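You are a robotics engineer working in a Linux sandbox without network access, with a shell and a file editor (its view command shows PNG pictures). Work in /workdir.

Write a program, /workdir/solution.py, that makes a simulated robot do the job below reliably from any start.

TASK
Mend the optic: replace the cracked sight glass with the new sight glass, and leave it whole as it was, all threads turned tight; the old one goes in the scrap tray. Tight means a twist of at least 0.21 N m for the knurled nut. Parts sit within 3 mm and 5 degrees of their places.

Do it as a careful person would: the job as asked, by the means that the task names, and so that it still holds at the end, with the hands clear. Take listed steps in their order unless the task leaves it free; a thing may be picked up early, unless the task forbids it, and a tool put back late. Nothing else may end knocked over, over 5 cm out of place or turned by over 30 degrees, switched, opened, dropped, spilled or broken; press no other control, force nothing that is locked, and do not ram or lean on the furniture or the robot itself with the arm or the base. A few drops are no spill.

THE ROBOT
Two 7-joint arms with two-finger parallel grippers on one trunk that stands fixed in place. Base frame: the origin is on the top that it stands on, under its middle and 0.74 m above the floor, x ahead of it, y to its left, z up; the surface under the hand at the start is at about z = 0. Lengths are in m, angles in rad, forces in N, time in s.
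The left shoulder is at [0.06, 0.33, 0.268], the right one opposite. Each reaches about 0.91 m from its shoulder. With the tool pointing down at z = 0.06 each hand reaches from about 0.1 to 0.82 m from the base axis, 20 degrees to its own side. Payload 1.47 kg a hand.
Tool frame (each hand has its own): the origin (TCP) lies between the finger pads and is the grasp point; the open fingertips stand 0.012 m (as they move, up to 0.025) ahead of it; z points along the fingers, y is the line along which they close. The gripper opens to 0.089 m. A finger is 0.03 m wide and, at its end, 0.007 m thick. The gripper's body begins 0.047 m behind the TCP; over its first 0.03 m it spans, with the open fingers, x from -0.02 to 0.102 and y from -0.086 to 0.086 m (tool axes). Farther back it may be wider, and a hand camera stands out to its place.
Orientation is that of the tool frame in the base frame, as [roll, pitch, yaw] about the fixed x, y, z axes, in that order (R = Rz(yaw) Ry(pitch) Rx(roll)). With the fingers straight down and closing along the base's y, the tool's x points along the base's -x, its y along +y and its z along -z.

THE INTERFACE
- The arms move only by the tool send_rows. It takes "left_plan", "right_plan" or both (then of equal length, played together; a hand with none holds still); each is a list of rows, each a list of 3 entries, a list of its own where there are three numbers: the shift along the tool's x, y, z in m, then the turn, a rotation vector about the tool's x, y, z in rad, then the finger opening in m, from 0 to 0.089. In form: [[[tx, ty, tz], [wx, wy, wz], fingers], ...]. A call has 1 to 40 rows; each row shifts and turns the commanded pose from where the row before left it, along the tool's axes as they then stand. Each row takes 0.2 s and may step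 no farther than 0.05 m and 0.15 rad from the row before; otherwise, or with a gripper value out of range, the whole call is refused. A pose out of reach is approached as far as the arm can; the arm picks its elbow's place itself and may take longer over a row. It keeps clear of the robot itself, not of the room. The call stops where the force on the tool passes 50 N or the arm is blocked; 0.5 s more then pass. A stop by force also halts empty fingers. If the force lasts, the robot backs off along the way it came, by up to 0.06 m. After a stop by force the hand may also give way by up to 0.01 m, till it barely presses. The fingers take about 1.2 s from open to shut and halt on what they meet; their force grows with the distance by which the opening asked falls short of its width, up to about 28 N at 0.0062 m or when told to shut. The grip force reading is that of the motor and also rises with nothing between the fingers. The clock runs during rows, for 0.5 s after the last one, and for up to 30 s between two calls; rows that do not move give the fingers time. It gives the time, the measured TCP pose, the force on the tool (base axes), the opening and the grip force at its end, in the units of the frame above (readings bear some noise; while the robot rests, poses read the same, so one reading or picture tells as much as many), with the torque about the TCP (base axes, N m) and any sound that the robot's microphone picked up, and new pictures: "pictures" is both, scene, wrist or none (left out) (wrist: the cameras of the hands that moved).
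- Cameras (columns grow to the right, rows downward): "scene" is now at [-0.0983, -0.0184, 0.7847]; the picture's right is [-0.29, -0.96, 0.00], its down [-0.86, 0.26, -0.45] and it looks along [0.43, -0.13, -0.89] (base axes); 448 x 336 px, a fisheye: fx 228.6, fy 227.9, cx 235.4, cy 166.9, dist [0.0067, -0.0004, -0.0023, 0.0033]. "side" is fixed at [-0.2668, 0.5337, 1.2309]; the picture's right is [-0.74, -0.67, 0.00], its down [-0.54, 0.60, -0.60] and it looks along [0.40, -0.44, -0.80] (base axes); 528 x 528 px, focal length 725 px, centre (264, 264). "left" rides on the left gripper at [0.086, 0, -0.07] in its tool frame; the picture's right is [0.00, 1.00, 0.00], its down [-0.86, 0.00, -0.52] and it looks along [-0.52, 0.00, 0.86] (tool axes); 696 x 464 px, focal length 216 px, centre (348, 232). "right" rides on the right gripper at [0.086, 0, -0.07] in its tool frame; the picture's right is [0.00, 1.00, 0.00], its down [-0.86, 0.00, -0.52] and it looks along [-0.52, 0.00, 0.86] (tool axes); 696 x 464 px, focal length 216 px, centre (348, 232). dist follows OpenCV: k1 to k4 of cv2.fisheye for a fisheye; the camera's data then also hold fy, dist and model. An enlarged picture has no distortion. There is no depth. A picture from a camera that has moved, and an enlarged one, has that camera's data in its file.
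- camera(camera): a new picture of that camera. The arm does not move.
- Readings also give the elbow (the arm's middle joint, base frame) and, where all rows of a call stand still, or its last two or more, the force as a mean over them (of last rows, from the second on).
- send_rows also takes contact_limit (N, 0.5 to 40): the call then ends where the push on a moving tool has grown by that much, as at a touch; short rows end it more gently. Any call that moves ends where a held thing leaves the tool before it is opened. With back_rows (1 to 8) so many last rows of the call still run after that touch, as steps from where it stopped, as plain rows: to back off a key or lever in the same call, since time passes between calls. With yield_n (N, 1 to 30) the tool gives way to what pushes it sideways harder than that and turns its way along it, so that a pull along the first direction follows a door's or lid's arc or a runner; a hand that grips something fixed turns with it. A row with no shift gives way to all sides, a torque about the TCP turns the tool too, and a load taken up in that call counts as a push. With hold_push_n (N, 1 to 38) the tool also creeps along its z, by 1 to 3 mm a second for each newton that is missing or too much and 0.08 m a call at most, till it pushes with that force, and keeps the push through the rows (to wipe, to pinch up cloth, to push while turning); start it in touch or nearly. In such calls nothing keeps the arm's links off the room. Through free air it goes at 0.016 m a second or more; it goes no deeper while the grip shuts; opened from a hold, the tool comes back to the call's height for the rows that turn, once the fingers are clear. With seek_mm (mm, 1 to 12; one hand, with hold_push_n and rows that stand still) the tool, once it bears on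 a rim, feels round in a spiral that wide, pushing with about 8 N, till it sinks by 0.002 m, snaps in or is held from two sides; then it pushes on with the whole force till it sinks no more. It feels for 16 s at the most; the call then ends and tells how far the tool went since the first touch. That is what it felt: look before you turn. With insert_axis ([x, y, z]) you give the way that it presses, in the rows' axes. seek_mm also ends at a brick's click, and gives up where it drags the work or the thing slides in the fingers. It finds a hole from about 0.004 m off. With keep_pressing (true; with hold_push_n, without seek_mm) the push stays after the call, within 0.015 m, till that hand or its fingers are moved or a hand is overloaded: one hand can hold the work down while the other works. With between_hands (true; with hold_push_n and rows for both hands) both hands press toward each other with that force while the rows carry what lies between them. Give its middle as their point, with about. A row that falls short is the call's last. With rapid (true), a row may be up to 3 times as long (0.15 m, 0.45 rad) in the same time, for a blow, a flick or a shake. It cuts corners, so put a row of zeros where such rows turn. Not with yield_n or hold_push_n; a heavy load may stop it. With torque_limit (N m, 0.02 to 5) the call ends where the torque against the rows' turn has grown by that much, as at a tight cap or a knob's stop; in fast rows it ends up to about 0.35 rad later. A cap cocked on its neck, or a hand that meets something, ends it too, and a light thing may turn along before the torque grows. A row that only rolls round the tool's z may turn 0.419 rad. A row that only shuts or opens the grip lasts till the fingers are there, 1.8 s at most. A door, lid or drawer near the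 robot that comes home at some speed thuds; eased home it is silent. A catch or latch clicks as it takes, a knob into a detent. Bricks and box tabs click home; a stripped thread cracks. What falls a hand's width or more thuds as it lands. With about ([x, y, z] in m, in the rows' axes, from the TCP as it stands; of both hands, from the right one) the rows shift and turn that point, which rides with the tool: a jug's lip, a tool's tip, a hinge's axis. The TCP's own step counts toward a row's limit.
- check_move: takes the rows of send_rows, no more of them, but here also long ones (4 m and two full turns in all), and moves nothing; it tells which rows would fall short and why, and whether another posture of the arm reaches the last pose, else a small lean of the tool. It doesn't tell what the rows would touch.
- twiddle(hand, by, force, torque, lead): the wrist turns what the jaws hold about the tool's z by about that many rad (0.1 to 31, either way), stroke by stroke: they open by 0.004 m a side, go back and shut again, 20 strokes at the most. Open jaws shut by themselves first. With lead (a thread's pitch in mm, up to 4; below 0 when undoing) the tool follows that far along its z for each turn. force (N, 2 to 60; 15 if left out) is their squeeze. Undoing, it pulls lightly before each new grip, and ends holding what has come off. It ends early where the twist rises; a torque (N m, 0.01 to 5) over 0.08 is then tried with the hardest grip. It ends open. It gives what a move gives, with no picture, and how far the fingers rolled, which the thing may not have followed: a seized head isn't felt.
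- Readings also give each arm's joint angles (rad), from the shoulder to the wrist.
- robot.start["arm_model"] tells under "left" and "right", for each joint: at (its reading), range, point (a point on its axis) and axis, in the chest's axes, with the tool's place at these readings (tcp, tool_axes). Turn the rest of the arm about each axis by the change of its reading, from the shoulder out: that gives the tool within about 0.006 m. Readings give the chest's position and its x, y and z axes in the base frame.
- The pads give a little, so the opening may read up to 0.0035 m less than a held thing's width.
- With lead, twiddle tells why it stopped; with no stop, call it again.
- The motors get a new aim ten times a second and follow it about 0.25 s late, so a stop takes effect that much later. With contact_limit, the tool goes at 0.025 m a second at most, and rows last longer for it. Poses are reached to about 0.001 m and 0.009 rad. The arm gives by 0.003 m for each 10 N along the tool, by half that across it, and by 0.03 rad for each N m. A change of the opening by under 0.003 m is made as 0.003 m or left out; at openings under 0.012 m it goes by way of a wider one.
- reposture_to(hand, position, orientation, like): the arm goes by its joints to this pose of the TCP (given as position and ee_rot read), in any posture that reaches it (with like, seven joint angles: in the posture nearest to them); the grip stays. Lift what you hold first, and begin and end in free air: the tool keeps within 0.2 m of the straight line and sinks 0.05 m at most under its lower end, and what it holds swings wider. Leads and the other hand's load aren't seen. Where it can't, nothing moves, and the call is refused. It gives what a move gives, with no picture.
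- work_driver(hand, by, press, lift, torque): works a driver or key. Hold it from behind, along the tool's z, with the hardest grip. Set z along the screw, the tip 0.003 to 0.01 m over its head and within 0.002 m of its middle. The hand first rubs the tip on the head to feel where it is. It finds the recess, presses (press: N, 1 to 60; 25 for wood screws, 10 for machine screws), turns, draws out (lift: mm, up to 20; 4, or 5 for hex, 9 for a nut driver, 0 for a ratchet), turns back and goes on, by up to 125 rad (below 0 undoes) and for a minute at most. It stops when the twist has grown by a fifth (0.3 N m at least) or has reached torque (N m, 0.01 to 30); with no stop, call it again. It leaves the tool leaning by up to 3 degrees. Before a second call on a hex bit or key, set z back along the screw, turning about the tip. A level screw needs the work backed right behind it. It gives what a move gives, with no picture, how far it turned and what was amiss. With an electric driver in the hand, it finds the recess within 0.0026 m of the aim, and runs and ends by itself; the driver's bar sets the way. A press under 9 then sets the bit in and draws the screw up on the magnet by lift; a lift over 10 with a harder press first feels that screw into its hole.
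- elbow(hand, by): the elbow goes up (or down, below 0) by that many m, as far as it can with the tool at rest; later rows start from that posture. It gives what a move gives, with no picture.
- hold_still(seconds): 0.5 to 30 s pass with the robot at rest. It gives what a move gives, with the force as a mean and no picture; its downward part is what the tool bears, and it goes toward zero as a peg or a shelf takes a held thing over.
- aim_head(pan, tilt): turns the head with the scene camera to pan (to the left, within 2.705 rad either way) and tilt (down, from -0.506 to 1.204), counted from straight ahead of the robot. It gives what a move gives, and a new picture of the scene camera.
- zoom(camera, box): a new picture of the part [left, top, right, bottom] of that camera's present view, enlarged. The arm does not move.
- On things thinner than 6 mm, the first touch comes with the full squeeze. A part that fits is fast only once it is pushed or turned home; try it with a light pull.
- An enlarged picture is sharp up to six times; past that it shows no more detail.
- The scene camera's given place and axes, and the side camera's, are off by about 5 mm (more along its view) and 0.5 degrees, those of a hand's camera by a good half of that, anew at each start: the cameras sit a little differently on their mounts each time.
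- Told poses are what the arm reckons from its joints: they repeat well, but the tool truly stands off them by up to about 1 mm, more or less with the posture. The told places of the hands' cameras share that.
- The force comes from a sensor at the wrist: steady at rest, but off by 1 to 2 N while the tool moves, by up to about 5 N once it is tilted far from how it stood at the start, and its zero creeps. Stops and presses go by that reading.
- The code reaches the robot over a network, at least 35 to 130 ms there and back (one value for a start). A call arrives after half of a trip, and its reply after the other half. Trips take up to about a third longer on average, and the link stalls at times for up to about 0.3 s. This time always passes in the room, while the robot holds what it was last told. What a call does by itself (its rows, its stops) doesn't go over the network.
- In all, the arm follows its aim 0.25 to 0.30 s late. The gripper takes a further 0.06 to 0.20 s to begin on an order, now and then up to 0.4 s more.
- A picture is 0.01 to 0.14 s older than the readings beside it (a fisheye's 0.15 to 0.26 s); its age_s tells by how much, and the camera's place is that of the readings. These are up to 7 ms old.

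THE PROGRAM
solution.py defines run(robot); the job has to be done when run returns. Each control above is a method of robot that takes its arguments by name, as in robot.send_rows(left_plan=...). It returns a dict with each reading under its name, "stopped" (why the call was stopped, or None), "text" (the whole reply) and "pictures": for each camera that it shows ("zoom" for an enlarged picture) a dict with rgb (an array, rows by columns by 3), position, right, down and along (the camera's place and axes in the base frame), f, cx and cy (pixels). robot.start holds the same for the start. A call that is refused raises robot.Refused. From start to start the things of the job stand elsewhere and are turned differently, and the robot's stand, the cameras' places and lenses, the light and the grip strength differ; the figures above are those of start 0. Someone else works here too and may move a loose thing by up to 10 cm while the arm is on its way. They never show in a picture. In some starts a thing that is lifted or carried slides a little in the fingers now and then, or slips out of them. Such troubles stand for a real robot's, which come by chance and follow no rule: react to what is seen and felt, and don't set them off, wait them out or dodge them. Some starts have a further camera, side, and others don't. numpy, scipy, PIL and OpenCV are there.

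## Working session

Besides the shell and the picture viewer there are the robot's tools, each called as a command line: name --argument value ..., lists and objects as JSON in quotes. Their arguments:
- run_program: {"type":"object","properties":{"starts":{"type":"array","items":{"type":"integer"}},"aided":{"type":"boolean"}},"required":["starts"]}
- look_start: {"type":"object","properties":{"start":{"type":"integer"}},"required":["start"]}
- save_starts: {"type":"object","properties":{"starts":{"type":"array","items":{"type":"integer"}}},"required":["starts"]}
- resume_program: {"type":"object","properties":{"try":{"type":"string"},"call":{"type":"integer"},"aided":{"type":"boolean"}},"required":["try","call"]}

Start 0 reads:
time_s: 0.0
left_position: [0.3566, 0.1621, 0.3784]
left_ee_rot: [3.141, 0.0, -3.14]
left_contact_force: [0.0, 0.0, 0.0]
left_ft_torque: [0.0, 0.0, 0.0]
left_gripper_width: 0.0887
left_finger_force: 0.0
left_joint angles: [1.22, -0.532, -0.499, 2.03, -0.246, 1.588, -2.363]
left_elbow: [0.0458, 0.4412, 0.544]
right_position: [0.3562, -0.1621, 0.3683]
right_ee_rot: [-3.141, 0.0, -3.14]
right_contact_force: [0.0, 0.0, 0.0]
right_ft_torque: [0.0, 0.0, 0.0]
right_gripper_width: 0.0887
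right_finger_force: 0.1
right_joint angles: [0.991, -0.492, -0.347, 2.07, -0.162, 1.539, -2.456]
right_elbow: [0.0231, -0.4189, 0.5501]
chest position: [0.0002, -0.0, 0.2681]
chest axes: [[1.0, 0.0004, 0.0], [-0.0004, 1.0, 0.0], [0.0, 0.0, 1.0]]
head pan, tilt: [-0.29, 1.105]
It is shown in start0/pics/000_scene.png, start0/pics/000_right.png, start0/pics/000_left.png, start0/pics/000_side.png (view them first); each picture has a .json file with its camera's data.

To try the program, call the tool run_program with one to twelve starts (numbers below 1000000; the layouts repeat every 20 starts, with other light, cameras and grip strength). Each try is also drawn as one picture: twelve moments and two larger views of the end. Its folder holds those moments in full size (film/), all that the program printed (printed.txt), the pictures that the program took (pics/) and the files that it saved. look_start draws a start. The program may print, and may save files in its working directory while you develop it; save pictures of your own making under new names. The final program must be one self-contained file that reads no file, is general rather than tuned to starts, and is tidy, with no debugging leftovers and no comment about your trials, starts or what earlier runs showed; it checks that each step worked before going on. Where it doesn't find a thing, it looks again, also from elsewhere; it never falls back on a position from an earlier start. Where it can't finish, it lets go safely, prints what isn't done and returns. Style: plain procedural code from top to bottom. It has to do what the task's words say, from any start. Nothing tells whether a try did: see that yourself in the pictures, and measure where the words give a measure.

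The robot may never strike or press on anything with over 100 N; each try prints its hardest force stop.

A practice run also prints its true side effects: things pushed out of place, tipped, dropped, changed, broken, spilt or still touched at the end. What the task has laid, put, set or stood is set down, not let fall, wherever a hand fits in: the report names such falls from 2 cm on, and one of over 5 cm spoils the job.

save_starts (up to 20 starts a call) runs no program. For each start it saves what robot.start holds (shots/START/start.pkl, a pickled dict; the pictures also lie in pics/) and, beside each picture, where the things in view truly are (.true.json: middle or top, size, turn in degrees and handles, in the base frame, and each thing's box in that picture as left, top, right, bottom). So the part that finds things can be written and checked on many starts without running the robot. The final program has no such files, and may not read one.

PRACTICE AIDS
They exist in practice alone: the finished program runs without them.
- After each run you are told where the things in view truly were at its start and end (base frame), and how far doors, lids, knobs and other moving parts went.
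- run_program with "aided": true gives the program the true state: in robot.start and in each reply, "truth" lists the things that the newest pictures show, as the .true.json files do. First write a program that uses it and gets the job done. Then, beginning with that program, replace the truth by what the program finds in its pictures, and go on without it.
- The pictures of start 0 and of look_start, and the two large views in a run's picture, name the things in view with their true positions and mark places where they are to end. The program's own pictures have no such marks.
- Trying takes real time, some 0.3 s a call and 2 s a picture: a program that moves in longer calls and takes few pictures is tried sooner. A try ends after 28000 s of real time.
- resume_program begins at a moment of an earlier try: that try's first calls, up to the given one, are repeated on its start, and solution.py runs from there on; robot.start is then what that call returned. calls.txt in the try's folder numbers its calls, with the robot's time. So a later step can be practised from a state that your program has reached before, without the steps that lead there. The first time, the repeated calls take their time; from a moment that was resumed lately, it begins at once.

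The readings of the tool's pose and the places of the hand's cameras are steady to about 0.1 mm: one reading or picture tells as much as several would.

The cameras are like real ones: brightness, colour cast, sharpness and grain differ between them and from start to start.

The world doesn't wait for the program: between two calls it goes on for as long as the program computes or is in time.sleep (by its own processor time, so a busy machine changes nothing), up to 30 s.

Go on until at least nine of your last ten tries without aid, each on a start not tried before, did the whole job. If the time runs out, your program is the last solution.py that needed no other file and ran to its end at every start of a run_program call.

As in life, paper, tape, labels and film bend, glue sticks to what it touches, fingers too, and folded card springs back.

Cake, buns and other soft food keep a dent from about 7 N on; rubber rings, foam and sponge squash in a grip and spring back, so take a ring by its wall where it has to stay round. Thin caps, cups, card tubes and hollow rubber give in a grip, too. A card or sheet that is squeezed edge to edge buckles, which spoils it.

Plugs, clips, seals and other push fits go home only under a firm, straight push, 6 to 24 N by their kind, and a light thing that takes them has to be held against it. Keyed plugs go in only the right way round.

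```bash
cd /workdir; ls -laR . | head -50; cat start0/pics/*.json; nproc; python3 -V
```

```text
.:
total 16
drwxr-xr-x  4 agent agent 4096 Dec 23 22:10 .
drwxr-xr-x 22 root  root  4096 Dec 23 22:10 ..
drwxr-xr-x  2 agent agent 4096 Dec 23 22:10 pics
drwxr-xr-x  3 agent agent 4096 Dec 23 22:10 start0

./pics:
total 8
drwxr-xr-x 2 agent agent 4096 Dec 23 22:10 .
drwxr-xr-x 4 agent agent 4096 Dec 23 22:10 ..

./start0:
total 12
drwxr-xr-x 3 agent agent 4096 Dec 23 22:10 .
drwxr-xr-x 4 agent agent 4096 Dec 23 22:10 ..
drwxr-xr-x 2 agent agent 4096 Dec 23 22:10 pics

./start0/pics:
total 1572
drwxr-xr-x 2 agent agent   4096 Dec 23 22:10 .
drwxr-xr-x 3 agent agent   4096 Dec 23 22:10 ..
-rw-r--r-- 1 agent agent    194 Jan  1  1970 000_left.json
-rw-r--r-- 1 agent agent 488819 Jan  1  1970 000_left.png
-rw-r--r-- 1 agent agent    195 Jan  1  1970 000_right.json
-rw-r--r-- 1 agent agent 490144 Jan  1  1970 000_right.png
-rw-r--r-- 1 agent agent    278 Jan  1  1970 000_scene.json
-rw-r--r-- 1 agent agent 207598 Jan  1  1970 000_scene.png
-rw-r--r-- 1 agent agent    198 Jan  1  1970 000_side.json
-rw-r--r-- 1 agent agent 389453 Jan  1  1970 000_side.png
{"position": [0.271, 0.1619, 0.4482], "right": [-0.0024, 1.0, 0.0005], "down": [0.8566, 0.0019, 0.5161], "along": [0.5161, 0.0017, -0.8566], "f": 215.8, "cx": 348.0, "cy": 232.0, "age_s": 0.044}{"position": [0.2691, -0.1629, 0.4384], "right": [-0.0025, 1.0, -0.0004], "down": [0.8567, 0.0023, 0.5158], "along": [0.5158, 0.001, -0.8567], "f": 215.8, "cx": 348.0, "cy": 232.0, "age_s": 0.02}{"position": [-0.0983, -0.0184, 0.7847], "right": [-0.2855, -0.9584, 0.0], "down": [-0.8561, 0.2551, -0.4495], "along": [0.4308, -0.1283, -0.8933], "f": 228.6, "cx": 235.4, "cy": 166.9, "fy": 227.9, "dist": [0.0067, -0.0004, -0.0023, 0.0033], "model":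 "fisheye", "age_s": 0.194}{"position": [-0.2668, 0.5337, 1.2309], "right": [-0.743, -0.6693, 0.0], "down": [-0.5369, 0.596, -0.5972], "along": [0.3997, -0.4437, -0.8021], "f": 725.3, "cx": 264.0, "cy": 264.0, "age_s": 0.051}2
Python 3.13.15
```

View /workdir/start0/pics/000_scene.png

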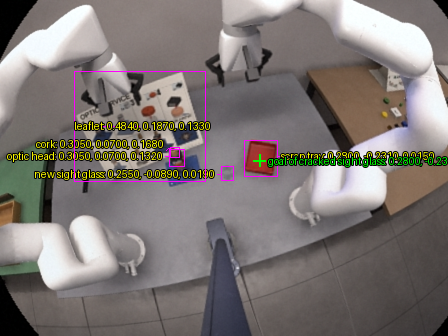

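View /workdir/start0/pics/000_right.png

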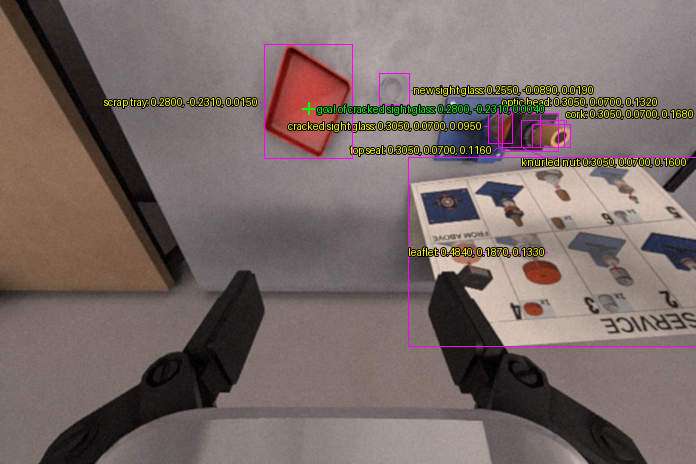

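View /workdir/start0/pics/000_left.png

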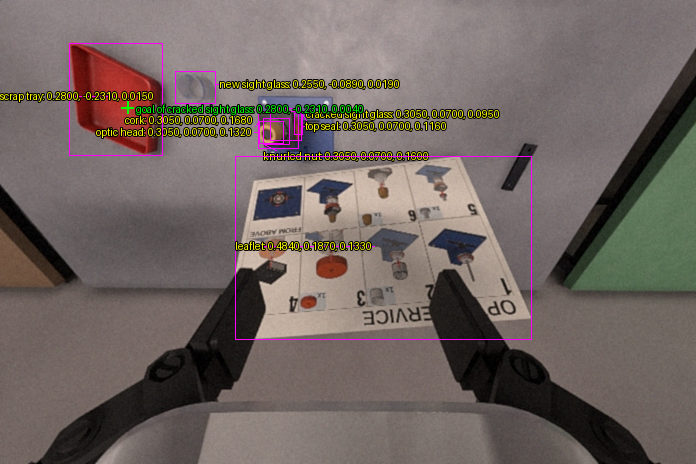

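View /workdir/start0/pics/000_side.png

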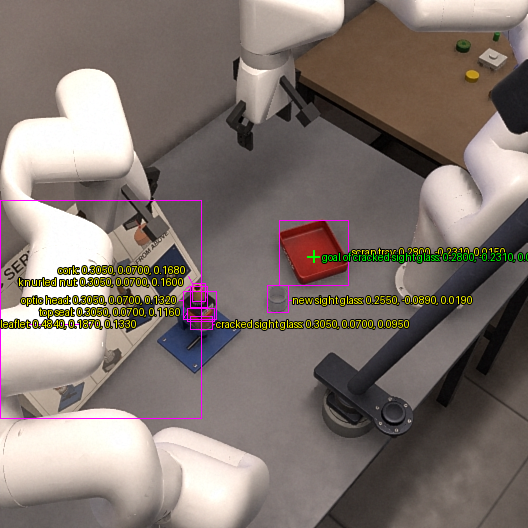

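save_starts --starts '[0,1,2,3,4,5,6,7,8,9,10,11,12,13,14,15,16,17,18,19]'

```text
shots/0: start.pkl, pics/000_scene.true.json, pics/000_right.true.json, pics/000_left.true.json, pics/000_side.true.json
shots/1: start.pkl, pics/000_scene.true.json, pics/000_right.true.json, pics/000_left.true.json, pics/000_side.true.json
shots/2: start.pkl, pics/000_scene.true.json, pics/000_right.true.json, pics/000_left.true.json, pics/000_side.true.json
shots/3: start.pkl, pics/000_scene.true.json, pics/000_right.true.json, pics/000_left.true.json, pics/000_side.true.json
shots/4: start.pkl, pics/000_scene.true.json, pics/000_right.true.json, pics/000_left.true.json, pics/000_side.true.json
shots/5: start.pkl, pics/000_scene.true.json, pics/000_right.true.json, pics/000_left.true.json, pics/000_side.true.json
shots/6: start.pkl, pics/000_scene.true.json, pics/000_right.true.json, pics/000_left.true.json, pics/000_side.true.json
shots/7: start.pkl, pics/000_scene.true.json, pics/000_right.true.json, pics/000_left.true.json, pics/000_side.true.json
shots/8: start.pkl, pics/000_scene.true.json, pics/000_right.true.json, pics/000_left.true.json, pics/000_side.true.json
shots/9: start.pkl, pics/000_scene.true.json, pics/000_right.true.json, pics/000_left.true.json, pics/000_side.true.json
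shots/10: start.pkl, pics/000_scene.true.json, pics/000_right.true.json, pics/000_left.true.json, pics/000_side.true.json
shots/11: start.pkl, pics/000_scene.true.json, pics/000_right.true.json, pics/000_left.true.json, pics/000_side.true.json
shots/12: start.pkl, pics/000_scene.true.json, pics/000_right.true.json, pics/000_left.true.json, pics/000_side.true.json
shots/13: start.pkl, pics/000_scene.true.json, pics/000_right.true.json, pics/000_left.true.json, pics/000_side.true.json
shots/14: start.pkl, pics/000_scene.true.json, pics/000_right.true.json, pics/000_left.true.json, pics/000_side.true.json
shots/15: start.pkl, pics/000_scene.true.json, pics/000_right.true.json, pics/000_left.true.json, pics/000_side.true.json
shots/16: start.pkl, pics/000_scene.true.json, pics/000_right.true.json, pics/000_left.true.json, pics/000_side.true.json
shots/17: start.pkl, pics/000_scene.true.json, pics/000_right.true.json, pics/000_left.true.json, pics/000_side.true.json
shots/18: start.pkl, pics/000_scene.true.json, pics/000_right.true.json, pics/000_left.true.json, pics/000_side.true.json
shots/19: start.pkl, pics/000_scene.true.json, pics/000_right.true.json, pics/000_left.true.json, pics/000_side.true.json
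```

```bash
cd /workdir; ls shots shots/0 shots/0/pics; cat shots/0/pics/*left*.true.json; python3 -c "
import pickle
d=pickle.load(open('shots/0/start.pkl','rb'))
for k,v in d.items():
    if k!='pictures': print(k,v)
"
```

```text
shots:
0
1
10
11
12
13
14
15
16
17
18
19
2
3
4
5
6
7
8
9

shots/0:
pics
start.pkl

shots/0/pics:
000_left.json
000_left.png
000_left.true.json
000_right.json
000_right.png
000_right.true.json
000_scene.json
000_scene.png
000_scene.true.json
000_side.json
000_side.png
000_side.true.json
{"time_s": 0.0, "things": [{"name": "new sight glass", "centre": [0.255, -0.089, 0.019], "size": [0.041, 0.041, 0.038], "yaw": 91.0, "tilt": 0, "foot_top_z": [0.0, 0.038], "box": [175, 71, 215, 103]}, {"name": "top seal", "centre": [0.305, 0.07, 0.116], "size": [0.049, 0.049, 0.014], "yaw": -90.0, "tilt": 0, "foot_top_z": [0.109, 0.123], "box": [270, 108, 301, 140]}, {"name": "optic head", "centre": [0.305, 0.07, 0.132], "size": [0.042, 0.042, 0.018], "yaw": -90.0, "tilt": 0, "foot_top_z": [0.123, 0.141], "box": [258, 111, 298, 148]}, {"name": "knurled nut", "centre": [0.305, 0.07, 0.16], "size": [0.03, 0.03, 0.038], "yaw": -90.0, "tilt": 0, "foot_top_z": [0.141, 0.179], "box": [263, 118, 289, 144]}, {"name": "cork", "centre": [0.305, 0.07, 0.168], "size": [0.022, 0.022, 0.026], "yaw": -90.0, "tilt": 0, "foot_top_z": [0.155, 0.181], "box": [259, 121, 283, 143]}, {"name": "cracked sight glass", "centre": [0.305, 0.07, 0.095], "size": [0.041, 0.041, 0.038], "yaw": -90.0, "tilt": 0, "foot_top_z": [0.076, 0.114], "box": [294, 113, 302, 134]}, {"name": "optic scrap", "top": [0.28, -0.231, 0.004], "size": [0.124, 0.104], "yaw": 153.0}, {"name": "leaflet", "centre": [0.484, 0.187, 0.133], "size": [0.42, 0.193, 0.265], "yaw": -83.0, "tilt": 0, "foot_top_z": [0.0, 0.265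], "box": [235, 156, 531, 339]}, {"name": "scrap tray", "centre": [0.28, -0.231, 0.015], "size": [0.13, 0.11, 0.03], "yaw": 153.0, "tilt": 0, "foot_top_z": [0.0, 0.03], "box": [69, 43, 162, 155]}]}stopped None
text time_s: 0.0
left_position: [0.3566, 0.1621, 0.3784]
left_ee_rot: [3.141, 0.0, -3.14]
left_contact_force: [0.0, 0.0, 0.0]
left_ft_torque: [0.0, 0.0, 0.0]
left_gripper_width: 0.0887
left_finger_force: 0.0
left_joint angles: [1.22, -0.532, -0.499, 2.03, -0.246, 1.588, -2.363]
left_elbow: [0.0458, 0.4412, 0.544]
right_position: [0.3562, -0.1621, 0.3683]
right_ee_rot: [-3.141, 0.0, -3.14]
right_contact_force: [0.0, 0.0, 0.0]
right_ft_torque: [0.0, 0.0, 0.0]
right_gripper_width: 0.0887
right_finger_force: 0.1
right_joint angles: [0.991, -0.492, -0.347, 2.07, -0.162, 1.539, -2.456]
right_elbow: [0.0231, -0.4189, 0.5501]
chest position: [0.0002, -0.0, 0.2681]
chest axes: [[1.0, 0.0004, 0.0], [-0.0004, 1.0, 0.0], [0.0, 0.0, 1.0]]
head pan, tilt: [-0.29, 1.105]
time_s 0.0
left_position [0.3566, 0.1621, 0.3784]
left_ee_rot [3.141, 0.0, -3.14]
left_contact_force [0.0, 0.0, 0.0]
left_ft_torque [0.0, 0.0, 0.0]
left_gripper_width 0.0887
left_finger_force 0.0
left_joint angles [1.22, -0.532, -0.499, 2.03, -0.246, 1.588, -2.363]
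left_elbow [0.0458, 0.4412, 0.544]
right_position [0.3562, -0.1621, 0.3683]
right_ee_rot [-3.141, 0.0, -3.14]
right_contact_force [0.0, 0.0, 0.0]
right_ft_torque [0.0, 0.0, 0.0]
right_gripper_width 0.0887
right_finger_force 0.1
right_joint angles [0.991, -0.492, -0.347, 2.07, -0.162, 1.539, -2.456]
right_elbow [0.0231, -0.4189, 0.5501]
chest position [0.0002, -0.0, 0.2681]
chest axes [[1.0, 0.0004, 0.0], [-0.0004, 1.0, 0.0], [0.0, 0.0, 1.0]]
head pan, tilt [-0.29, 1.105]
arm_model {'left': {'at': [1.22016, -0.53285, -0.49864, 2.03052, -0.24539, 1.58877, -2.36318], 'range': [[-3.05433, 3.05433], [-2.02458, 2.05949], [-3.05433, 3.05433], [-0.05236, 3.15905], [-3.05433, 3.05433], [-1.65806, 3.10669], [-3.05433, 3.05433]], 'point': [[0.06, 0.33, 0.0], [0.06, 0.33, 0.0], [0.0089, 0.4698, 0.2524], [0.0461, 0.4411, 0.2758], [0.3025, 0.2153, 0.357], [0.3025, 0.2153, 0.357], [0.3566, 0.162, 0.26]], 'axis': [[0.0, 0.0, -1.0], [0.9392, 0.3435, 0.0], [0.1745, -0.477, -0.8614], [0.6833, 0.6885, -0.2429], [-0.7128, 0.7012, -0.0175], [0.7013, 0.7129, 0.0], [0.0003, -0.0003, 1.0]], 'slides': [False, False, False, False, False, False, False], 'tcp': [0.3566, 0.162, 0.1102], 'tool_axes': [[-1.0, -0.0013, 0.0003], [-0.0013, 1.0, 0.0003], [-0.0003, 0.0003, -1.0]]}, 'right': {'at': [0.99187, -0.49166, -0.34819, 2.06926, -0.16214, 1.53973, -2.4555], 'range': [[-3.05433, 3.05433], [-2.02458, 2.05949], [-3.05433, 3.05433], [-0.05236, 3.15905], [-3.05433, 3.05433], [-1.65806, 3.10669], [-3.05433, 3.05433]], 'point': [[0.06, -0.33, 0.0], [0.06, -0.33, 0.0], [-0.0157, -0.4458, 0.2583], [0.0231, -0.4192, 0.2816], [0.2975, -0.2101, 0.3472], [0.2975, -0.2101, 0.3472], [0.3562, -0.1619, 0.2501]], 'axis': [[0.0, 0.0, 1.0], [-0.837, 0.5471, 0.0], [-0.2583, -0.3951, 0.8816], [-0.6222, 0.7661, 0.1611], [0.7725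, 0.6342, -0.0318], [-0.6345, 0.7729, -0.0002], [-0.0004, -0.0007, -1.0]], 'slides': [False, False, False, False, False, False, False], 'tcp': [0.3562, -0.162, 0.1003], 'tool_axes': [[-1.0, -0.0012, 0.0005], [-0.0012, 1.0, -0.0007], [-0.0004, -0.0007, -1.0]]}}
```

```bash
cd /workdir; python3 -c "
import json,glob,pickle
for s in range(20):
    T={}
    for f in glob.glob(f'shots/{s}/pics/*.true.json'):
        for t in json.load(open(f))['things']: T[t['name']]=t
    d=pickle.load(open(f'shots/{s}/start.pkl','rb'))
    print('==',s, d['left_position'], d['right_position'], d['chest position'], d['head pan, tilt'], list(d['pictures']))
    for k,t in sorted(T.items()):
        print('   ',k,t.get('centre',t.get('top')),t['size'],t['yaw'],t.get('foot_top_z'), {a:b for a,b in t.items() if a not in ('name','centre','top','size','yaw','tilt','foot_top_z','box')})
"
```

```text
== 0 [0.3566, 0.1621, 0.3784] [0.3562, -0.1621, 0.3683] [0.0002, -0.0, 0.2681] [-0.29, 1.105] ['scene', 'right', 'left', 'side']
    cork [0.305, 0.07, 0.168] [0.022, 0.022, 0.026] -90.0 [0.155, 0.181] {}
    cracked sight glass [0.305, 0.07, 0.095] [0.041, 0.041, 0.038] -90.0 [0.076, 0.114] {}
    knurled nut [0.305, 0.07, 0.16] [0.03, 0.03, 0.038] -90.0 [0.141, 0.179] {}
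    leaflet [0.484, 0.187, 0.133] [0.42, 0.193, 0.265] -83.0 [0.0, 0.265] {}
    new sight glass [0.255, -0.089, 0.019] [0.041, 0.041, 0.038] 91.0 [0.0, 0.038] {}
    optic head [0.305, 0.07, 0.132] [0.042, 0.042, 0.018] -90.0 [0.123, 0.141] {}
    optic scrap [0.28, -0.231, 0.004] [0.124, 0.104] 153.0 None {}
    scrap tray [0.28, -0.231, 0.015] [0.13, 0.11, 0.03] 153.0 [0.0, 0.03] {}
    top seal [0.305, 0.07, 0.116] [0.049, 0.049, 0.014] -90.0 [0.109, 0.123] {}
== 1 [0.2921, 0.2609, 0.4225] [0.3848, -0.0728, 0.3935] [-0.0001, -0.0002, 0.2679] [-0.456, 0.937] ['scene', 'right', 'left', 'side']
    cork [0.255, 0.12, 0.168] [0.022, 0.022, 0.026] -90.0 [0.155, 0.181] {}
    cracked sight glass [0.255, 0.12, 0.095] [0.041, 0.041, 0.038] -90.0 [0.076, 0.114] {}
    knurled nut [0.255, 0.12, 0.16] [0.03, 0.03, 0.038] -90.0 [0.141, 0.179] {}
    leaflet [0.517, 0.065, 0.133] [0.42, 0.193, 0.265] -87.0 [0.0, 0.265] {}
    new sight glass [0.357, 0.032, 0.019] [0.041, 0.041, 0.038] -107.0 [0.0, 0.038] {}
    optic head [0.255, 0.12, 0.132] [0.042, 0.042, 0.018] -90.0 [0.123, 0.141] {}
    optic scrap [0.284, -0.099, 0.004] [0.124, 0.104] -94.0 None {}
    scrap tray [0.284, -0.099, 0.015] [0.13, 0.11, 0.03] -94.0 [0.0, 0.03] {}
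    top seal [0.255, 0.12, 0.116] [0.049, 0.049, 0.014] -90.0 [0.109, 0.123] {}
== 2 [0.3244, 0.4372, 0.4087] [0.3878, 0.0552, 0.3589] [-0.0001, 0.0001, 0.2679] [0.236, 1.201] ['scene', 'right', 'left', 'side']
    cork [0.255, 0.22, 0.168] [0.022, 0.022, 0.026] -90.0 [0.155, 0.181] {}
    cracked sight glass [0.255, 0.22, 0.095] [0.041, 0.041, 0.038] -90.0 [0.076, 0.114] {}
    knurled nut [0.255, 0.22, 0.16] [0.03, 0.03, 0.038] -90.0 [0.141, 0.179] {}
    leaflet [0.447, 0.213, 0.133] [0.42, 0.193, 0.265] -84.0 [0.0, 0.265] {}
    new sight glass [0.257, 0.063, 0.019] [0.041, 0.041, 0.038] -4.0 [0.0, 0.038] {}
    optic head [0.255, 0.22, 0.132] [0.042, 0.042, 0.018] -90.0 [0.123, 0.141] {}
    optic scrap [0.156, -0.059, 0.004] [0.124, 0.104] -53.0 None {}
    scrap tray [0.156, -0.059, 0.015] [0.13, 0.11, 0.03] -53.0 [0.0, 0.03] {}
    top seal [0.255, 0.22, 0.116] [0.049, 0.049, 0.014] -90.0 [0.109, 0.123] {}
== 3 [0.267, 0.2865, 0.4592] [0.3916, 0.0065, 0.381] [0.0001, -0.0001, 0.268] [0.291, 1.08] ['scene', 'right', 'left', 'side']
    cork [0.305, 0.22, 0.168] [0.022, 0.022, 0.026] -90.0 [0.155, 0.181] {}
    cracked sight glass [0.305, 0.22, 0.095] [0.041, 0.041, 0.038] -90.0 [0.076, 0.114] {}
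    knurled nut [0.305, 0.22, 0.16] [0.03, 0.03, 0.038] -90.0 [0.141, 0.179] {}
    leaflet [0.562, 0.196, 0.133] [0.42, 0.193, 0.265] -77.0 [0.0, 0.265] {}
    new sight glass [0.352, 0.068, 0.019] [0.041, 0.041, 0.038] -107.0 [0.0, 0.038] {}
    optic head [0.305, 0.22, 0.132] [0.042, 0.042, 0.018] -90.0 [0.123, 0.141] {}
    optic scrap [0.319, -0.071, 0.004] [0.124, 0.104] 3.0 None {}
    scrap tray [0.319, -0.071, 0.015] [0.13, 0.11, 0.03] 3.0 [0.0, 0.03] {}
    top seal [0.305, 0.22, 0.116] [0.049, 0.049, 0.014] -90.0 [0.109, 0.123] {}
== 4 [0.3465, 0.4279, 0.4477] [0.3197, 0.0215, 0.4573] [0.0001, 0.0001, 0.2681] [0.276, 1.023] ['scene', 'right', 'left', 'side']
    cork [0.305, 0.22, 0.168] [0.022, 0.022, 0.026] -90.0 [0.155, 0.181] {}
    cracked sight glass [0.305, 0.22, 0.095] [0.041, 0.041, 0.038] -90.0 [0.076, 0.114] {}
    knurled nut [0.305, 0.22, 0.16] [0.03, 0.03, 0.038] -90.0 [0.141, 0.179] {}
    new sight glass [0.215, 0.198, 0.019] [0.041, 0.041, 0.038] 83.0 [0.0, 0.038] {}
    optic head [0.305, 0.22, 0.132] [0.042, 0.042, 0.018] -90.0 [0.123, 0.141] {}
    optic scrap [0.229, -0.071, 0.004] [0.124, 0.104] -39.0 None {}
    top seal [0.305, 0.22, 0.116] [0.049, 0.049, 0.014] -90.0 [0.109, 0.123] {}
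== 5 [0.2709, 0.2826, 0.4614] [0.4634, -0.008, 0.3845] [-0.0002, -0.0, 0.268] [0.234, 0.869] ['scene', 'right', 'left', 'side']
    cork [0.205, 0.12, 0.168] [0.022, 0.022, 0.026] -90.0 [0.155, 0.181] {}
    cracked sight glass [0.205, 0.12, 0.095] [0.041, 0.041, 0.038] -90.0 [0.076, 0.114] {}
    knurled nut [0.205, 0.12, 0.16] [0.03, 0.03, 0.038] -90.0 [0.141, 0.179] {}
    leaflet [0.427, 0.075, 0.133] [0.42, 0.193, 0.265] -102.0 [0.0, 0.265] {}
    new sight glass [0.094, 0.148, 0.019] [0.041, 0.041, 0.038] 41.0 [0.0, 0.038] {}
    optic head [0.205, 0.12, 0.132] [0.042, 0.042, 0.018] -90.0 [0.123, 0.141] {}
    optic scrap [0.117, -0.179, 0.004] [0.124, 0.104] -156.0 None {}
    top seal [0.205, 0.12, 0.116] [0.049, 0.049, 0.014] -90.0 [0.109, 0.123] {}
== 6 [0.2918, 0.2611, 0.4289] [0.3917, -0.0054, 0.4212] [-0.0001, 0.0002, 0.268] [0.08, 1.121] ['scene', 'right', 'left', 'side']
    cork [0.305, 0.17, 0.168] [0.022, 0.022, 0.026] -90.0 [0.155, 0.181] {}
    cracked sight glass [0.305, 0.17, 0.095] [0.041, 0.041, 0.038] -90.0 [0.076, 0.114] {}
    knurled nut [0.305, 0.17, 0.16] [0.03, 0.03, 0.038] -90.0 [0.141, 0.179] {}
    leaflet [0.545, 0.217, 0.133] [0.42, 0.193, 0.265] -81.0 [0.0, 0.265] {}
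    new sight glass [0.365, 0.022, 0.019] [0.041, 0.041, 0.038] 42.0 [0.0, 0.038] {}
    optic head [0.305, 0.17, 0.132] [0.042, 0.042, 0.018] -90.0 [0.123, 0.141] {}
    optic scrap [0.206, 0.013, 0.004] [0.124, 0.104] -172.0 None {}
    top seal [0.305, 0.17, 0.116] [0.049, 0.049, 0.014] -90.0 [0.109, 0.123] {}
== 7 [0.4225, 0.4892, 0.3888] [0.3154, 0.0554, 0.425] [-0.0, -0.0, 0.2683] [0.679, 1.183] ['scene', 'right', 'left', 'side']
    clamp bar [0.285, 0.66, 0.004] [0.024, 0.094, 0.008] -97.0 [0.0, 0.008] {}
    cork [0.205, 0.22, 0.168] [0.022, 0.022, 0.026] -90.0 [0.155, 0.181] {}
    cracked sight glass [0.205, 0.22, 0.095] [0.041, 0.041, 0.038] -90.0 [0.076, 0.114] {}
    knurled nut [0.205, 0.22, 0.16] [0.03, 0.03, 0.038] -90.0 [0.141, 0.179] {}
    leaflet [0.447, 0.189, 0.133] [0.42, 0.193, 0.265] -87.0 [0.0, 0.265] {}
    new sight glass [0.289, 0.053, 0.019] [0.041, 0.041, 0.038] -28.0 [0.0, 0.038] {}
    optic head [0.205, 0.22, 0.132] [0.042, 0.042, 0.018] -90.0 [0.123, 0.141] {}
    optic scrap [0.149, 0.038, 0.004] [0.124, 0.104] 75.0 None {}
    scrap tray [0.149, 0.038, 0.015] [0.13, 0.11, 0.03] 75.0 [0.0, 0.03] {}
    top seal [0.205, 0.22, 0.116] [0.049, 0.049, 0.014] -90.0 [0.109, 0.123] {}
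== 8 [0.3163, 0.338, 0.4069] [0.391, 0.0257, 0.358] [-0.0, -0.0002, 0.2678] [-0.319, 1.03] ['scene', 'right', 'left', 'side']
    cork [0.255, 0.17, 0.168] [0.022, 0.022, 0.026] -90.0 [0.155, 0.181] {}
    cracked sight glass [0.255, 0.17, 0.095] [0.041, 0.041, 0.038] -90.0 [0.076, 0.114] {}
    knurled nut [0.255, 0.17, 0.16] [0.03, 0.03, 0.038] -90.0 [0.141, 0.179] {}
    leaflet [0.513, 0.276, 0.133] [0.42, 0.193, 0.265] -98.0 [0.0, 0.265] {}
    new sight glass [0.348, 0.171, 0.019] [0.041, 0.041, 0.038] -169.0 [0.0, 0.038] {}
    optic head [0.255, 0.17, 0.132] [0.042, 0.042, 0.018] -90.0 [0.123, 0.141] {}
    optic scrap [0.202, 0.0, 0.004] [0.124, 0.104] -80.0 None {}
    scrap tray [0.202, 0.0, 0.015] [0.13, 0.11, 0.03] -80.0 [0.0, 0.03] {}
    top seal [0.255, 0.17, 0.116] [0.049, 0.049, 0.014] -90.0 [0.109, 0.123] {}
== 9 [0.3283, 0.487, 0.4138] [0.3176, 0.0411, 0.4105] [0.0, 0.0, 0.2678] [-0.387, 0.799] ['scene', 'right', 'left', 'side']
    clamp bar [0.285, 0.61, 0.004] [0.024, 0.094, 0.008] -97.0 [0.0, 0.008] {}
    cork [0.205, 0.17, 0.168] [0.022, 0.022, 0.026] -90.0 [0.155, 0.181] {}
    cracked sight glass [0.205, 0.17, 0.095] [0.041, 0.041, 0.038] -90.0 [0.076, 0.114] {}
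    knurled nut [0.205, 0.17, 0.16] [0.03, 0.03, 0.038] -90.0 [0.141, 0.179] {}
    leaflet [0.422, 0.298, 0.133] [0.42, 0.193, 0.265] -83.0 [0.0, 0.265] {}
    new sight glass [0.152, -0.01, 0.019] [0.041, 0.041, 0.038] 59.0 [0.0, 0.038] {}
    optic head [0.205, 0.17, 0.132] [0.042, 0.042, 0.018] -90.0 [0.123, 0.141] {}
    optic scrap [0.29, -0.007, 0.004] [0.124, 0.104] -9.0 None {}
    scrap tray [0.29, -0.007, 0.015] [0.13, 0.11, 0.03] -9.0 [0.0, 0.03] {}
    top seal [0.205, 0.17, 0.116] [0.049, 0.049, 0.014] -90.0 [0.109, 0.123] {}
== 10 [0.3049, 0.2459, 0.3986] [0.32, 0.0068, 0.4647] [0.0, -0.0003, 0.2681] [0.178, 0.953] ['scene', 'right', 'left', 'side']
    cork [0.255, 0.17, 0.168] [0.022, 0.022, 0.026] -90.0 [0.155, 0.181] {}
    cracked sight glass [0.255, 0.17, 0.095] [0.041, 0.041, 0.038] -90.0 [0.076, 0.114] {}
    knurled nut [0.255, 0.17, 0.16] [0.03, 0.03, 0.038] -90.0 [0.141, 0.179] {}
    leaflet [0.503, 0.161, 0.133] [0.42, 0.193, 0.265] -93.0 [0.0, 0.265] {}
    new sight glass [0.238, 0.007, 0.019] [0.041, 0.041, 0.038] 140.0 [0.0, 0.038] {}
    optic head [0.255, 0.17, 0.132] [0.042, 0.042, 0.018] -90.0 [0.123, 0.141] {}
    optic scrap [0.242, -0.161, 0.004] [0.124, 0.104] -104.0 None {}
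    top seal [0.255, 0.17, 0.116] [0.049, 0.049, 0.014] -90.0 [0.109, 0.123] {}
== 11 [0.4013, 0.5092, 0.3814] [0.3197, 0.0217, 0.4301] [0.0, -0.0001, 0.2681] [-0.374, 0.827] ['scene', 'right', 'left', 'side']
    clamp bar [0.285, 0.61, 0.004] [0.024, 0.094, 0.008] -97.0 [0.0, 0.008] {}
    cork [0.205, 0.17, 0.168] [0.022, 0.022, 0.026] -90.0 [0.155, 0.181] {}
    cracked sight glass [0.205, 0.17, 0.095] [0.041, 0.041, 0.038] -90.0 [0.076, 0.114] {}
    knurled nut [0.205, 0.17, 0.16] [0.03, 0.03, 0.038] -90.0 [0.141, 0.179] {}
    leaflet [0.473, 0.176, 0.133] [0.42, 0.193, 0.265] -103.0 [0.0, 0.265] {}
    new sight glass [0.289, 0.081, 0.019] [0.041, 0.041, 0.038] 73.0 [0.0, 0.038] {}
    optic head [0.205, 0.17, 0.132] [0.042, 0.042, 0.018] -90.0 [0.123, 0.141] {}
    optic scrap [0.189, -0.063, 0.004] [0.124, 0.104] -154.0 None {}
    scrap tray [0.189, -0.063, 0.015] [0.13, 0.11, 0.03] -154.0 [0.0, 0.03] {}
    top seal [0.205, 0.17, 0.116] [0.049, 0.049, 0.014] -90.0 [0.109, 0.123] {}
== 12 [0.288, 0.2654, 0.4439] [0.3202, -0.0129, 0.4655] [0.0001, 0.0001, 0.2679] [-0.23, 0.946] ['scene', 'right', 'left', 'side']
    cork [0.255, 0.17, 0.168] [0.022, 0.022, 0.026] -90.0 [0.155, 0.181] {}
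    cracked sight glass [0.255, 0.17, 0.095] [0.041, 0.041, 0.038] -90.0 [0.076, 0.114] {}
    knurled nut [0.255, 0.17, 0.16] [0.03, 0.03, 0.038] -90.0 [0.141, 0.179] {}
    leaflet [0.531, 0.275, 0.133] [0.42, 0.193, 0.265] -89.0 [0.0, 0.265] {}
    new sight glass [0.349, 0.083, 0.019] [0.041, 0.041, 0.038] -113.0 [0.0, 0.038] {}
    optic head [0.255, 0.17, 0.132] [0.042, 0.042, 0.018] -90.0 [0.123, 0.141] {}
    optic scrap [0.209, -0.161, 0.004] [0.124, 0.104] -112.0 None {}
    top seal [0.255, 0.17, 0.116] [0.049, 0.049, 0.014] -90.0 [0.109, 0.123] {}
== 13 [0.3165, 0.2306, 0.4596] [0.3766, -0.1063, 0.3993] [-0.0, 0.0001, 0.2681] [0.127, 1.052] ['scene', 'right', 'left', 'side']
    cork [0.255, 0.07, 0.168] [0.022, 0.022, 0.026] -90.0 [0.155, 0.181] {}
    cracked sight glass [0.255, 0.07, 0.095] [0.041, 0.041, 0.038] -90.0 [0.076, 0.114] {}
    knurled nut [0.255, 0.07, 0.16] [0.03, 0.03, 0.038] -90.0 [0.141, 0.179] {}
    leaflet [0.527, 0.184, 0.133] [0.42, 0.193, 0.265] -78.0 [0.0, 0.265] {}
    new sight glass [0.188, 0.162, 0.019] [0.041, 0.041, 0.038] -131.0 [0.0, 0.038] {}
    optic head [0.255, 0.07, 0.132] [0.042, 0.042, 0.018] -90.0 [0.123, 0.141] {}
    optic scrap [0.235, -0.177, 0.004] [0.124, 0.104] -130.0 None {}
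    scrap tray [0.235, -0.177, 0.015] [0.13, 0.11, 0.03] -130.0 [0.0, 0.03] {}
    top seal [0.255, 0.07, 0.116] [0.049, 0.049, 0.014] -90.0 [0.109, 0.123] {}
== 14 [0.3484, 0.521, 0.4277] [0.3905, 0.0279, 0.3355] [0.0001, -0.0, 0.2679] [0.78, 1.201] ['scene', 'right', 'left', 'side']
    cork [0.255, 0.27, 0.168] [0.022, 0.022, 0.026] -90.0 [0.155, 0.181] {}
    cracked sight glass [0.255, 0.27, 0.095] [0.041, 0.041, 0.038] -90.0 [0.076, 0.114] {}
    knurled nut [0.255, 0.27, 0.16] [0.03, 0.03, 0.038] -90.0 [0.141, 0.179] {}
    leaflet [0.481, 0.361, 0.133] [0.42, 0.193, 0.265] -77.0 [0.0, 0.265] {}
    new sight glass [0.393, 0.049, 0.019] [0.041, 0.041, 0.038] -165.0 [0.0, 0.038] {}
    optic head [0.255, 0.27, 0.132] [0.042, 0.042, 0.018] -90.0 [0.123, 0.141] {}
    optic scrap [0.167, -0.101, 0.004] [0.124, 0.104] -109.0 None {}
    scrap tray [0.167, -0.101, 0.015] [0.13, 0.11, 0.03] -109.0 [0.0, 0.03] {}
    top seal [0.255, 0.27, 0.116] [0.049, 0.049, 0.014] -90.0 [0.109, 0.123] {}
== 15 [0.3624, 0.1495, 0.4118] [0.3735, -0.1188, 0.4458] [-0.0001, 0.0, 0.268] [-0.38, 0.744] ['scene', 'right', 'left', 'side']
    cork [0.305, 0.07, 0.168] [0.022, 0.022, 0.026] -90.0 [0.155, 0.181] {}
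    cracked sight glass [0.305, 0.07, 0.095] [0.041, 0.041, 0.038] -90.0 [0.076, 0.114] {}
    knurled nut [0.305, 0.07, 0.16] [0.03, 0.03, 0.038] -90.0 [0.141, 0.179] {}
    leaflet [0.524, 0.199, 0.133] [0.42, 0.193, 0.265] -94.0 [0.0, 0.265] {}
    new sight glass [0.182, -0.034, 0.019] [0.041, 0.041, 0.038] 148.0 [0.0, 0.038] {}
    optic head [0.305, 0.07, 0.132] [0.042, 0.042, 0.018] -90.0 [0.123, 0.141] {}
    optic scrap [0.325, -0.176, 0.004] [0.124, 0.104] 84.0 None {}
    scrap tray [0.325, -0.176, 0.015] [0.13, 0.11, 0.03] 84.0 [0.0, 0.03] {}
    top seal [0.305, 0.07, 0.116] [0.049, 0.049, 0.014] -90.0 [0.109, 0.123] {}
== 16 [0.368, 0.3865, 0.3722] [0.3175, 0.0424, 0.3686] [-0.0001, -0.0, 0.2681] [0.222, 0.99] ['scene', 'right', 'left', 'side']
    clamp bar [0.385, 0.61, 0.004] [0.024, 0.094, 0.008] -97.0 [0.0, 0.008] {}
    cork [0.305, 0.17, 0.168] [0.022, 0.022, 0.026] -90.0 [0.155, 0.181] {}
    cracked sight glass [0.305, 0.17, 0.095] [0.041, 0.041, 0.038] -90.0 [0.076, 0.114] {}
    knurled nut [0.305, 0.17, 0.16] [0.03, 0.03, 0.038] -90.0 [0.141, 0.179] {}
    leaflet [0.595, 0.151, 0.133] [0.42, 0.193, 0.265] -97.0 [0.0, 0.265] {}
    new sight glass [0.429, 0.161, 0.019] [0.041, 0.041, 0.038] 28.0 [0.0, 0.038] {}
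    optic head [0.305, 0.17, 0.132] [0.042, 0.042, 0.018] -90.0 [0.123, 0.141] {}
    optic scrap [0.144, 0.051, 0.004] [0.124, 0.104] -105.0 None {}
    scrap tray [0.144, 0.051, 0.015] [0.13, 0.11, 0.03] -105.0 [0.0, 0.03] {}
    top seal [0.305, 0.17, 0.116] [0.049, 0.049, 0.014] -90.0 [0.109, 0.123] {}
== 17 [0.3838, 0.4793, 0.3572] [0.3172, 0.045, 0.4052] [0.0001, -0.0, 0.2682] [0.134, 1.077] ['scene', 'right', 'left', 'side']
    clamp bar [0.385, 0.66, 0.004] [0.024, 0.094, 0.008] -97.0 [0.0, 0.008] {}
    cork [0.305, 0.22, 0.168] [0.022, 0.022, 0.026] -90.0 [0.155, 0.181] {}
    cracked sight glass [0.305, 0.22, 0.095] [0.041, 0.041, 0.038] -90.0 [0.076, 0.114] {}
    knurled nut [0.305, 0.22, 0.16] [0.03, 0.03, 0.038] -90.0 [0.141, 0.179] {}
    leaflet [0.568, 0.141, 0.133] [0.42, 0.193, 0.265] -82.0 [0.0, 0.265] {}
    new sight glass [0.397, 0.154, 0.019] [0.041, 0.041, 0.038] 69.0 [0.0, 0.038] {}
    optic head [0.305, 0.22, 0.132] [0.042, 0.042, 0.018] -90.0 [0.123, 0.141] {}
    optic scrap [0.267, -0.002, 0.004] [0.124, 0.104] -91.0 None {}
    scrap tray [0.267, -0.002, 0.015] [0.13, 0.11, 0.03] -91.0 [0.0, 0.03] {}
    top seal [0.305, 0.22, 0.116] [0.049, 0.049, 0.014] -90.0 [0.109, 0.123] {}
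== 18 [0.4277, 0.4526, 0.3939] [0.4626, 0.0001, 0.3602] [-0.0, -0.0001, 0.268] [-0.497, 1.201] ['scene', 'right', 'left', 'side']
    clamp bar [0.285, 0.61, 0.004] [0.024, 0.094, 0.008] -97.0 [0.0, 0.008] {}
    cork [0.205, 0.17, 0.168] [0.022, 0.022, 0.026] -90.0 [0.155, 0.181] {}
    cracked sight glass [0.205, 0.17, 0.095] [0.041, 0.041, 0.038] -90.0 [0.076, 0.114] {}
    knurled nut [0.205, 0.17, 0.16] [0.03, 0.03, 0.038] -90.0 [0.141, 0.179] {}
    leaflet [0.48, 0.206, 0.133] [0.42, 0.193, 0.265] -79.0 [0.0, 0.265] {}
    new sight glass [0.106, 0.075, 0.019] [0.041, 0.041, 0.038] 106.0 [0.0, 0.038] {}
    optic head [0.205, 0.17, 0.132] [0.042, 0.042, 0.018] -90.0 [0.123, 0.141] {}
    optic scrap [0.175, -0.182, 0.004] [0.124, 0.104] -61.0 None {}
    top seal [0.205, 0.17, 0.116] [0.049, 0.049, 0.014] -90.0 [0.109, 0.123] {}
== 19 [0.368, 0.1337, 0.4366] [0.3362, -0.2009, 0.4546] [-0.0, 0.0001, 0.2678] [-0.223, 0.995] ['scene', 'right', 'left', 'side']
    cork [0.205, 0.07, 0.168] [0.022, 0.022, 0.026] -90.0 [0.155, 0.181] {}
    cracked sight glass [0.205, 0.07, 0.095] [0.041, 0.041, 0.038] -90.0 [0.076, 0.114] {}
    knurled nut [0.205, 0.07, 0.16] [0.03, 0.03, 0.038] -90.0 [0.141, 0.179] {}
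    leaflet [0.447, -0.024, 0.133] [0.42, 0.193, 0.265] -98.0 [0.0, 0.265] {}
    new sight glass [0.232, -0.067, 0.019] [0.041, 0.041, 0.038] -126.0 [0.0, 0.038] {}
    optic head [0.205, 0.07, 0.132] [0.042, 0.042, 0.018] -90.0 [0.123, 0.141] {}
    optic scrap [0.239, -0.285, 0.004] [0.124, 0.104] -90.0 None {}
    top seal [0.205, 0.07, 0.116] [0.049, 0.049, 0.014] -90.0 [0.109, 0.123] {}
```

```bash
cd /workdir; mkdir -p v; python3 -c "
from PIL import Image
for k in range(2):
    im=Image.new('RGB',(528*4,528*3))
    for i in range(10):
        im.paste(Image.open(f'shots/{k*10+i}/pics/000_side.png'),((i%4)*528,(i//4)*528))
    im.save(f'v/side{k}.png')
"
```

```text
(no output)
```

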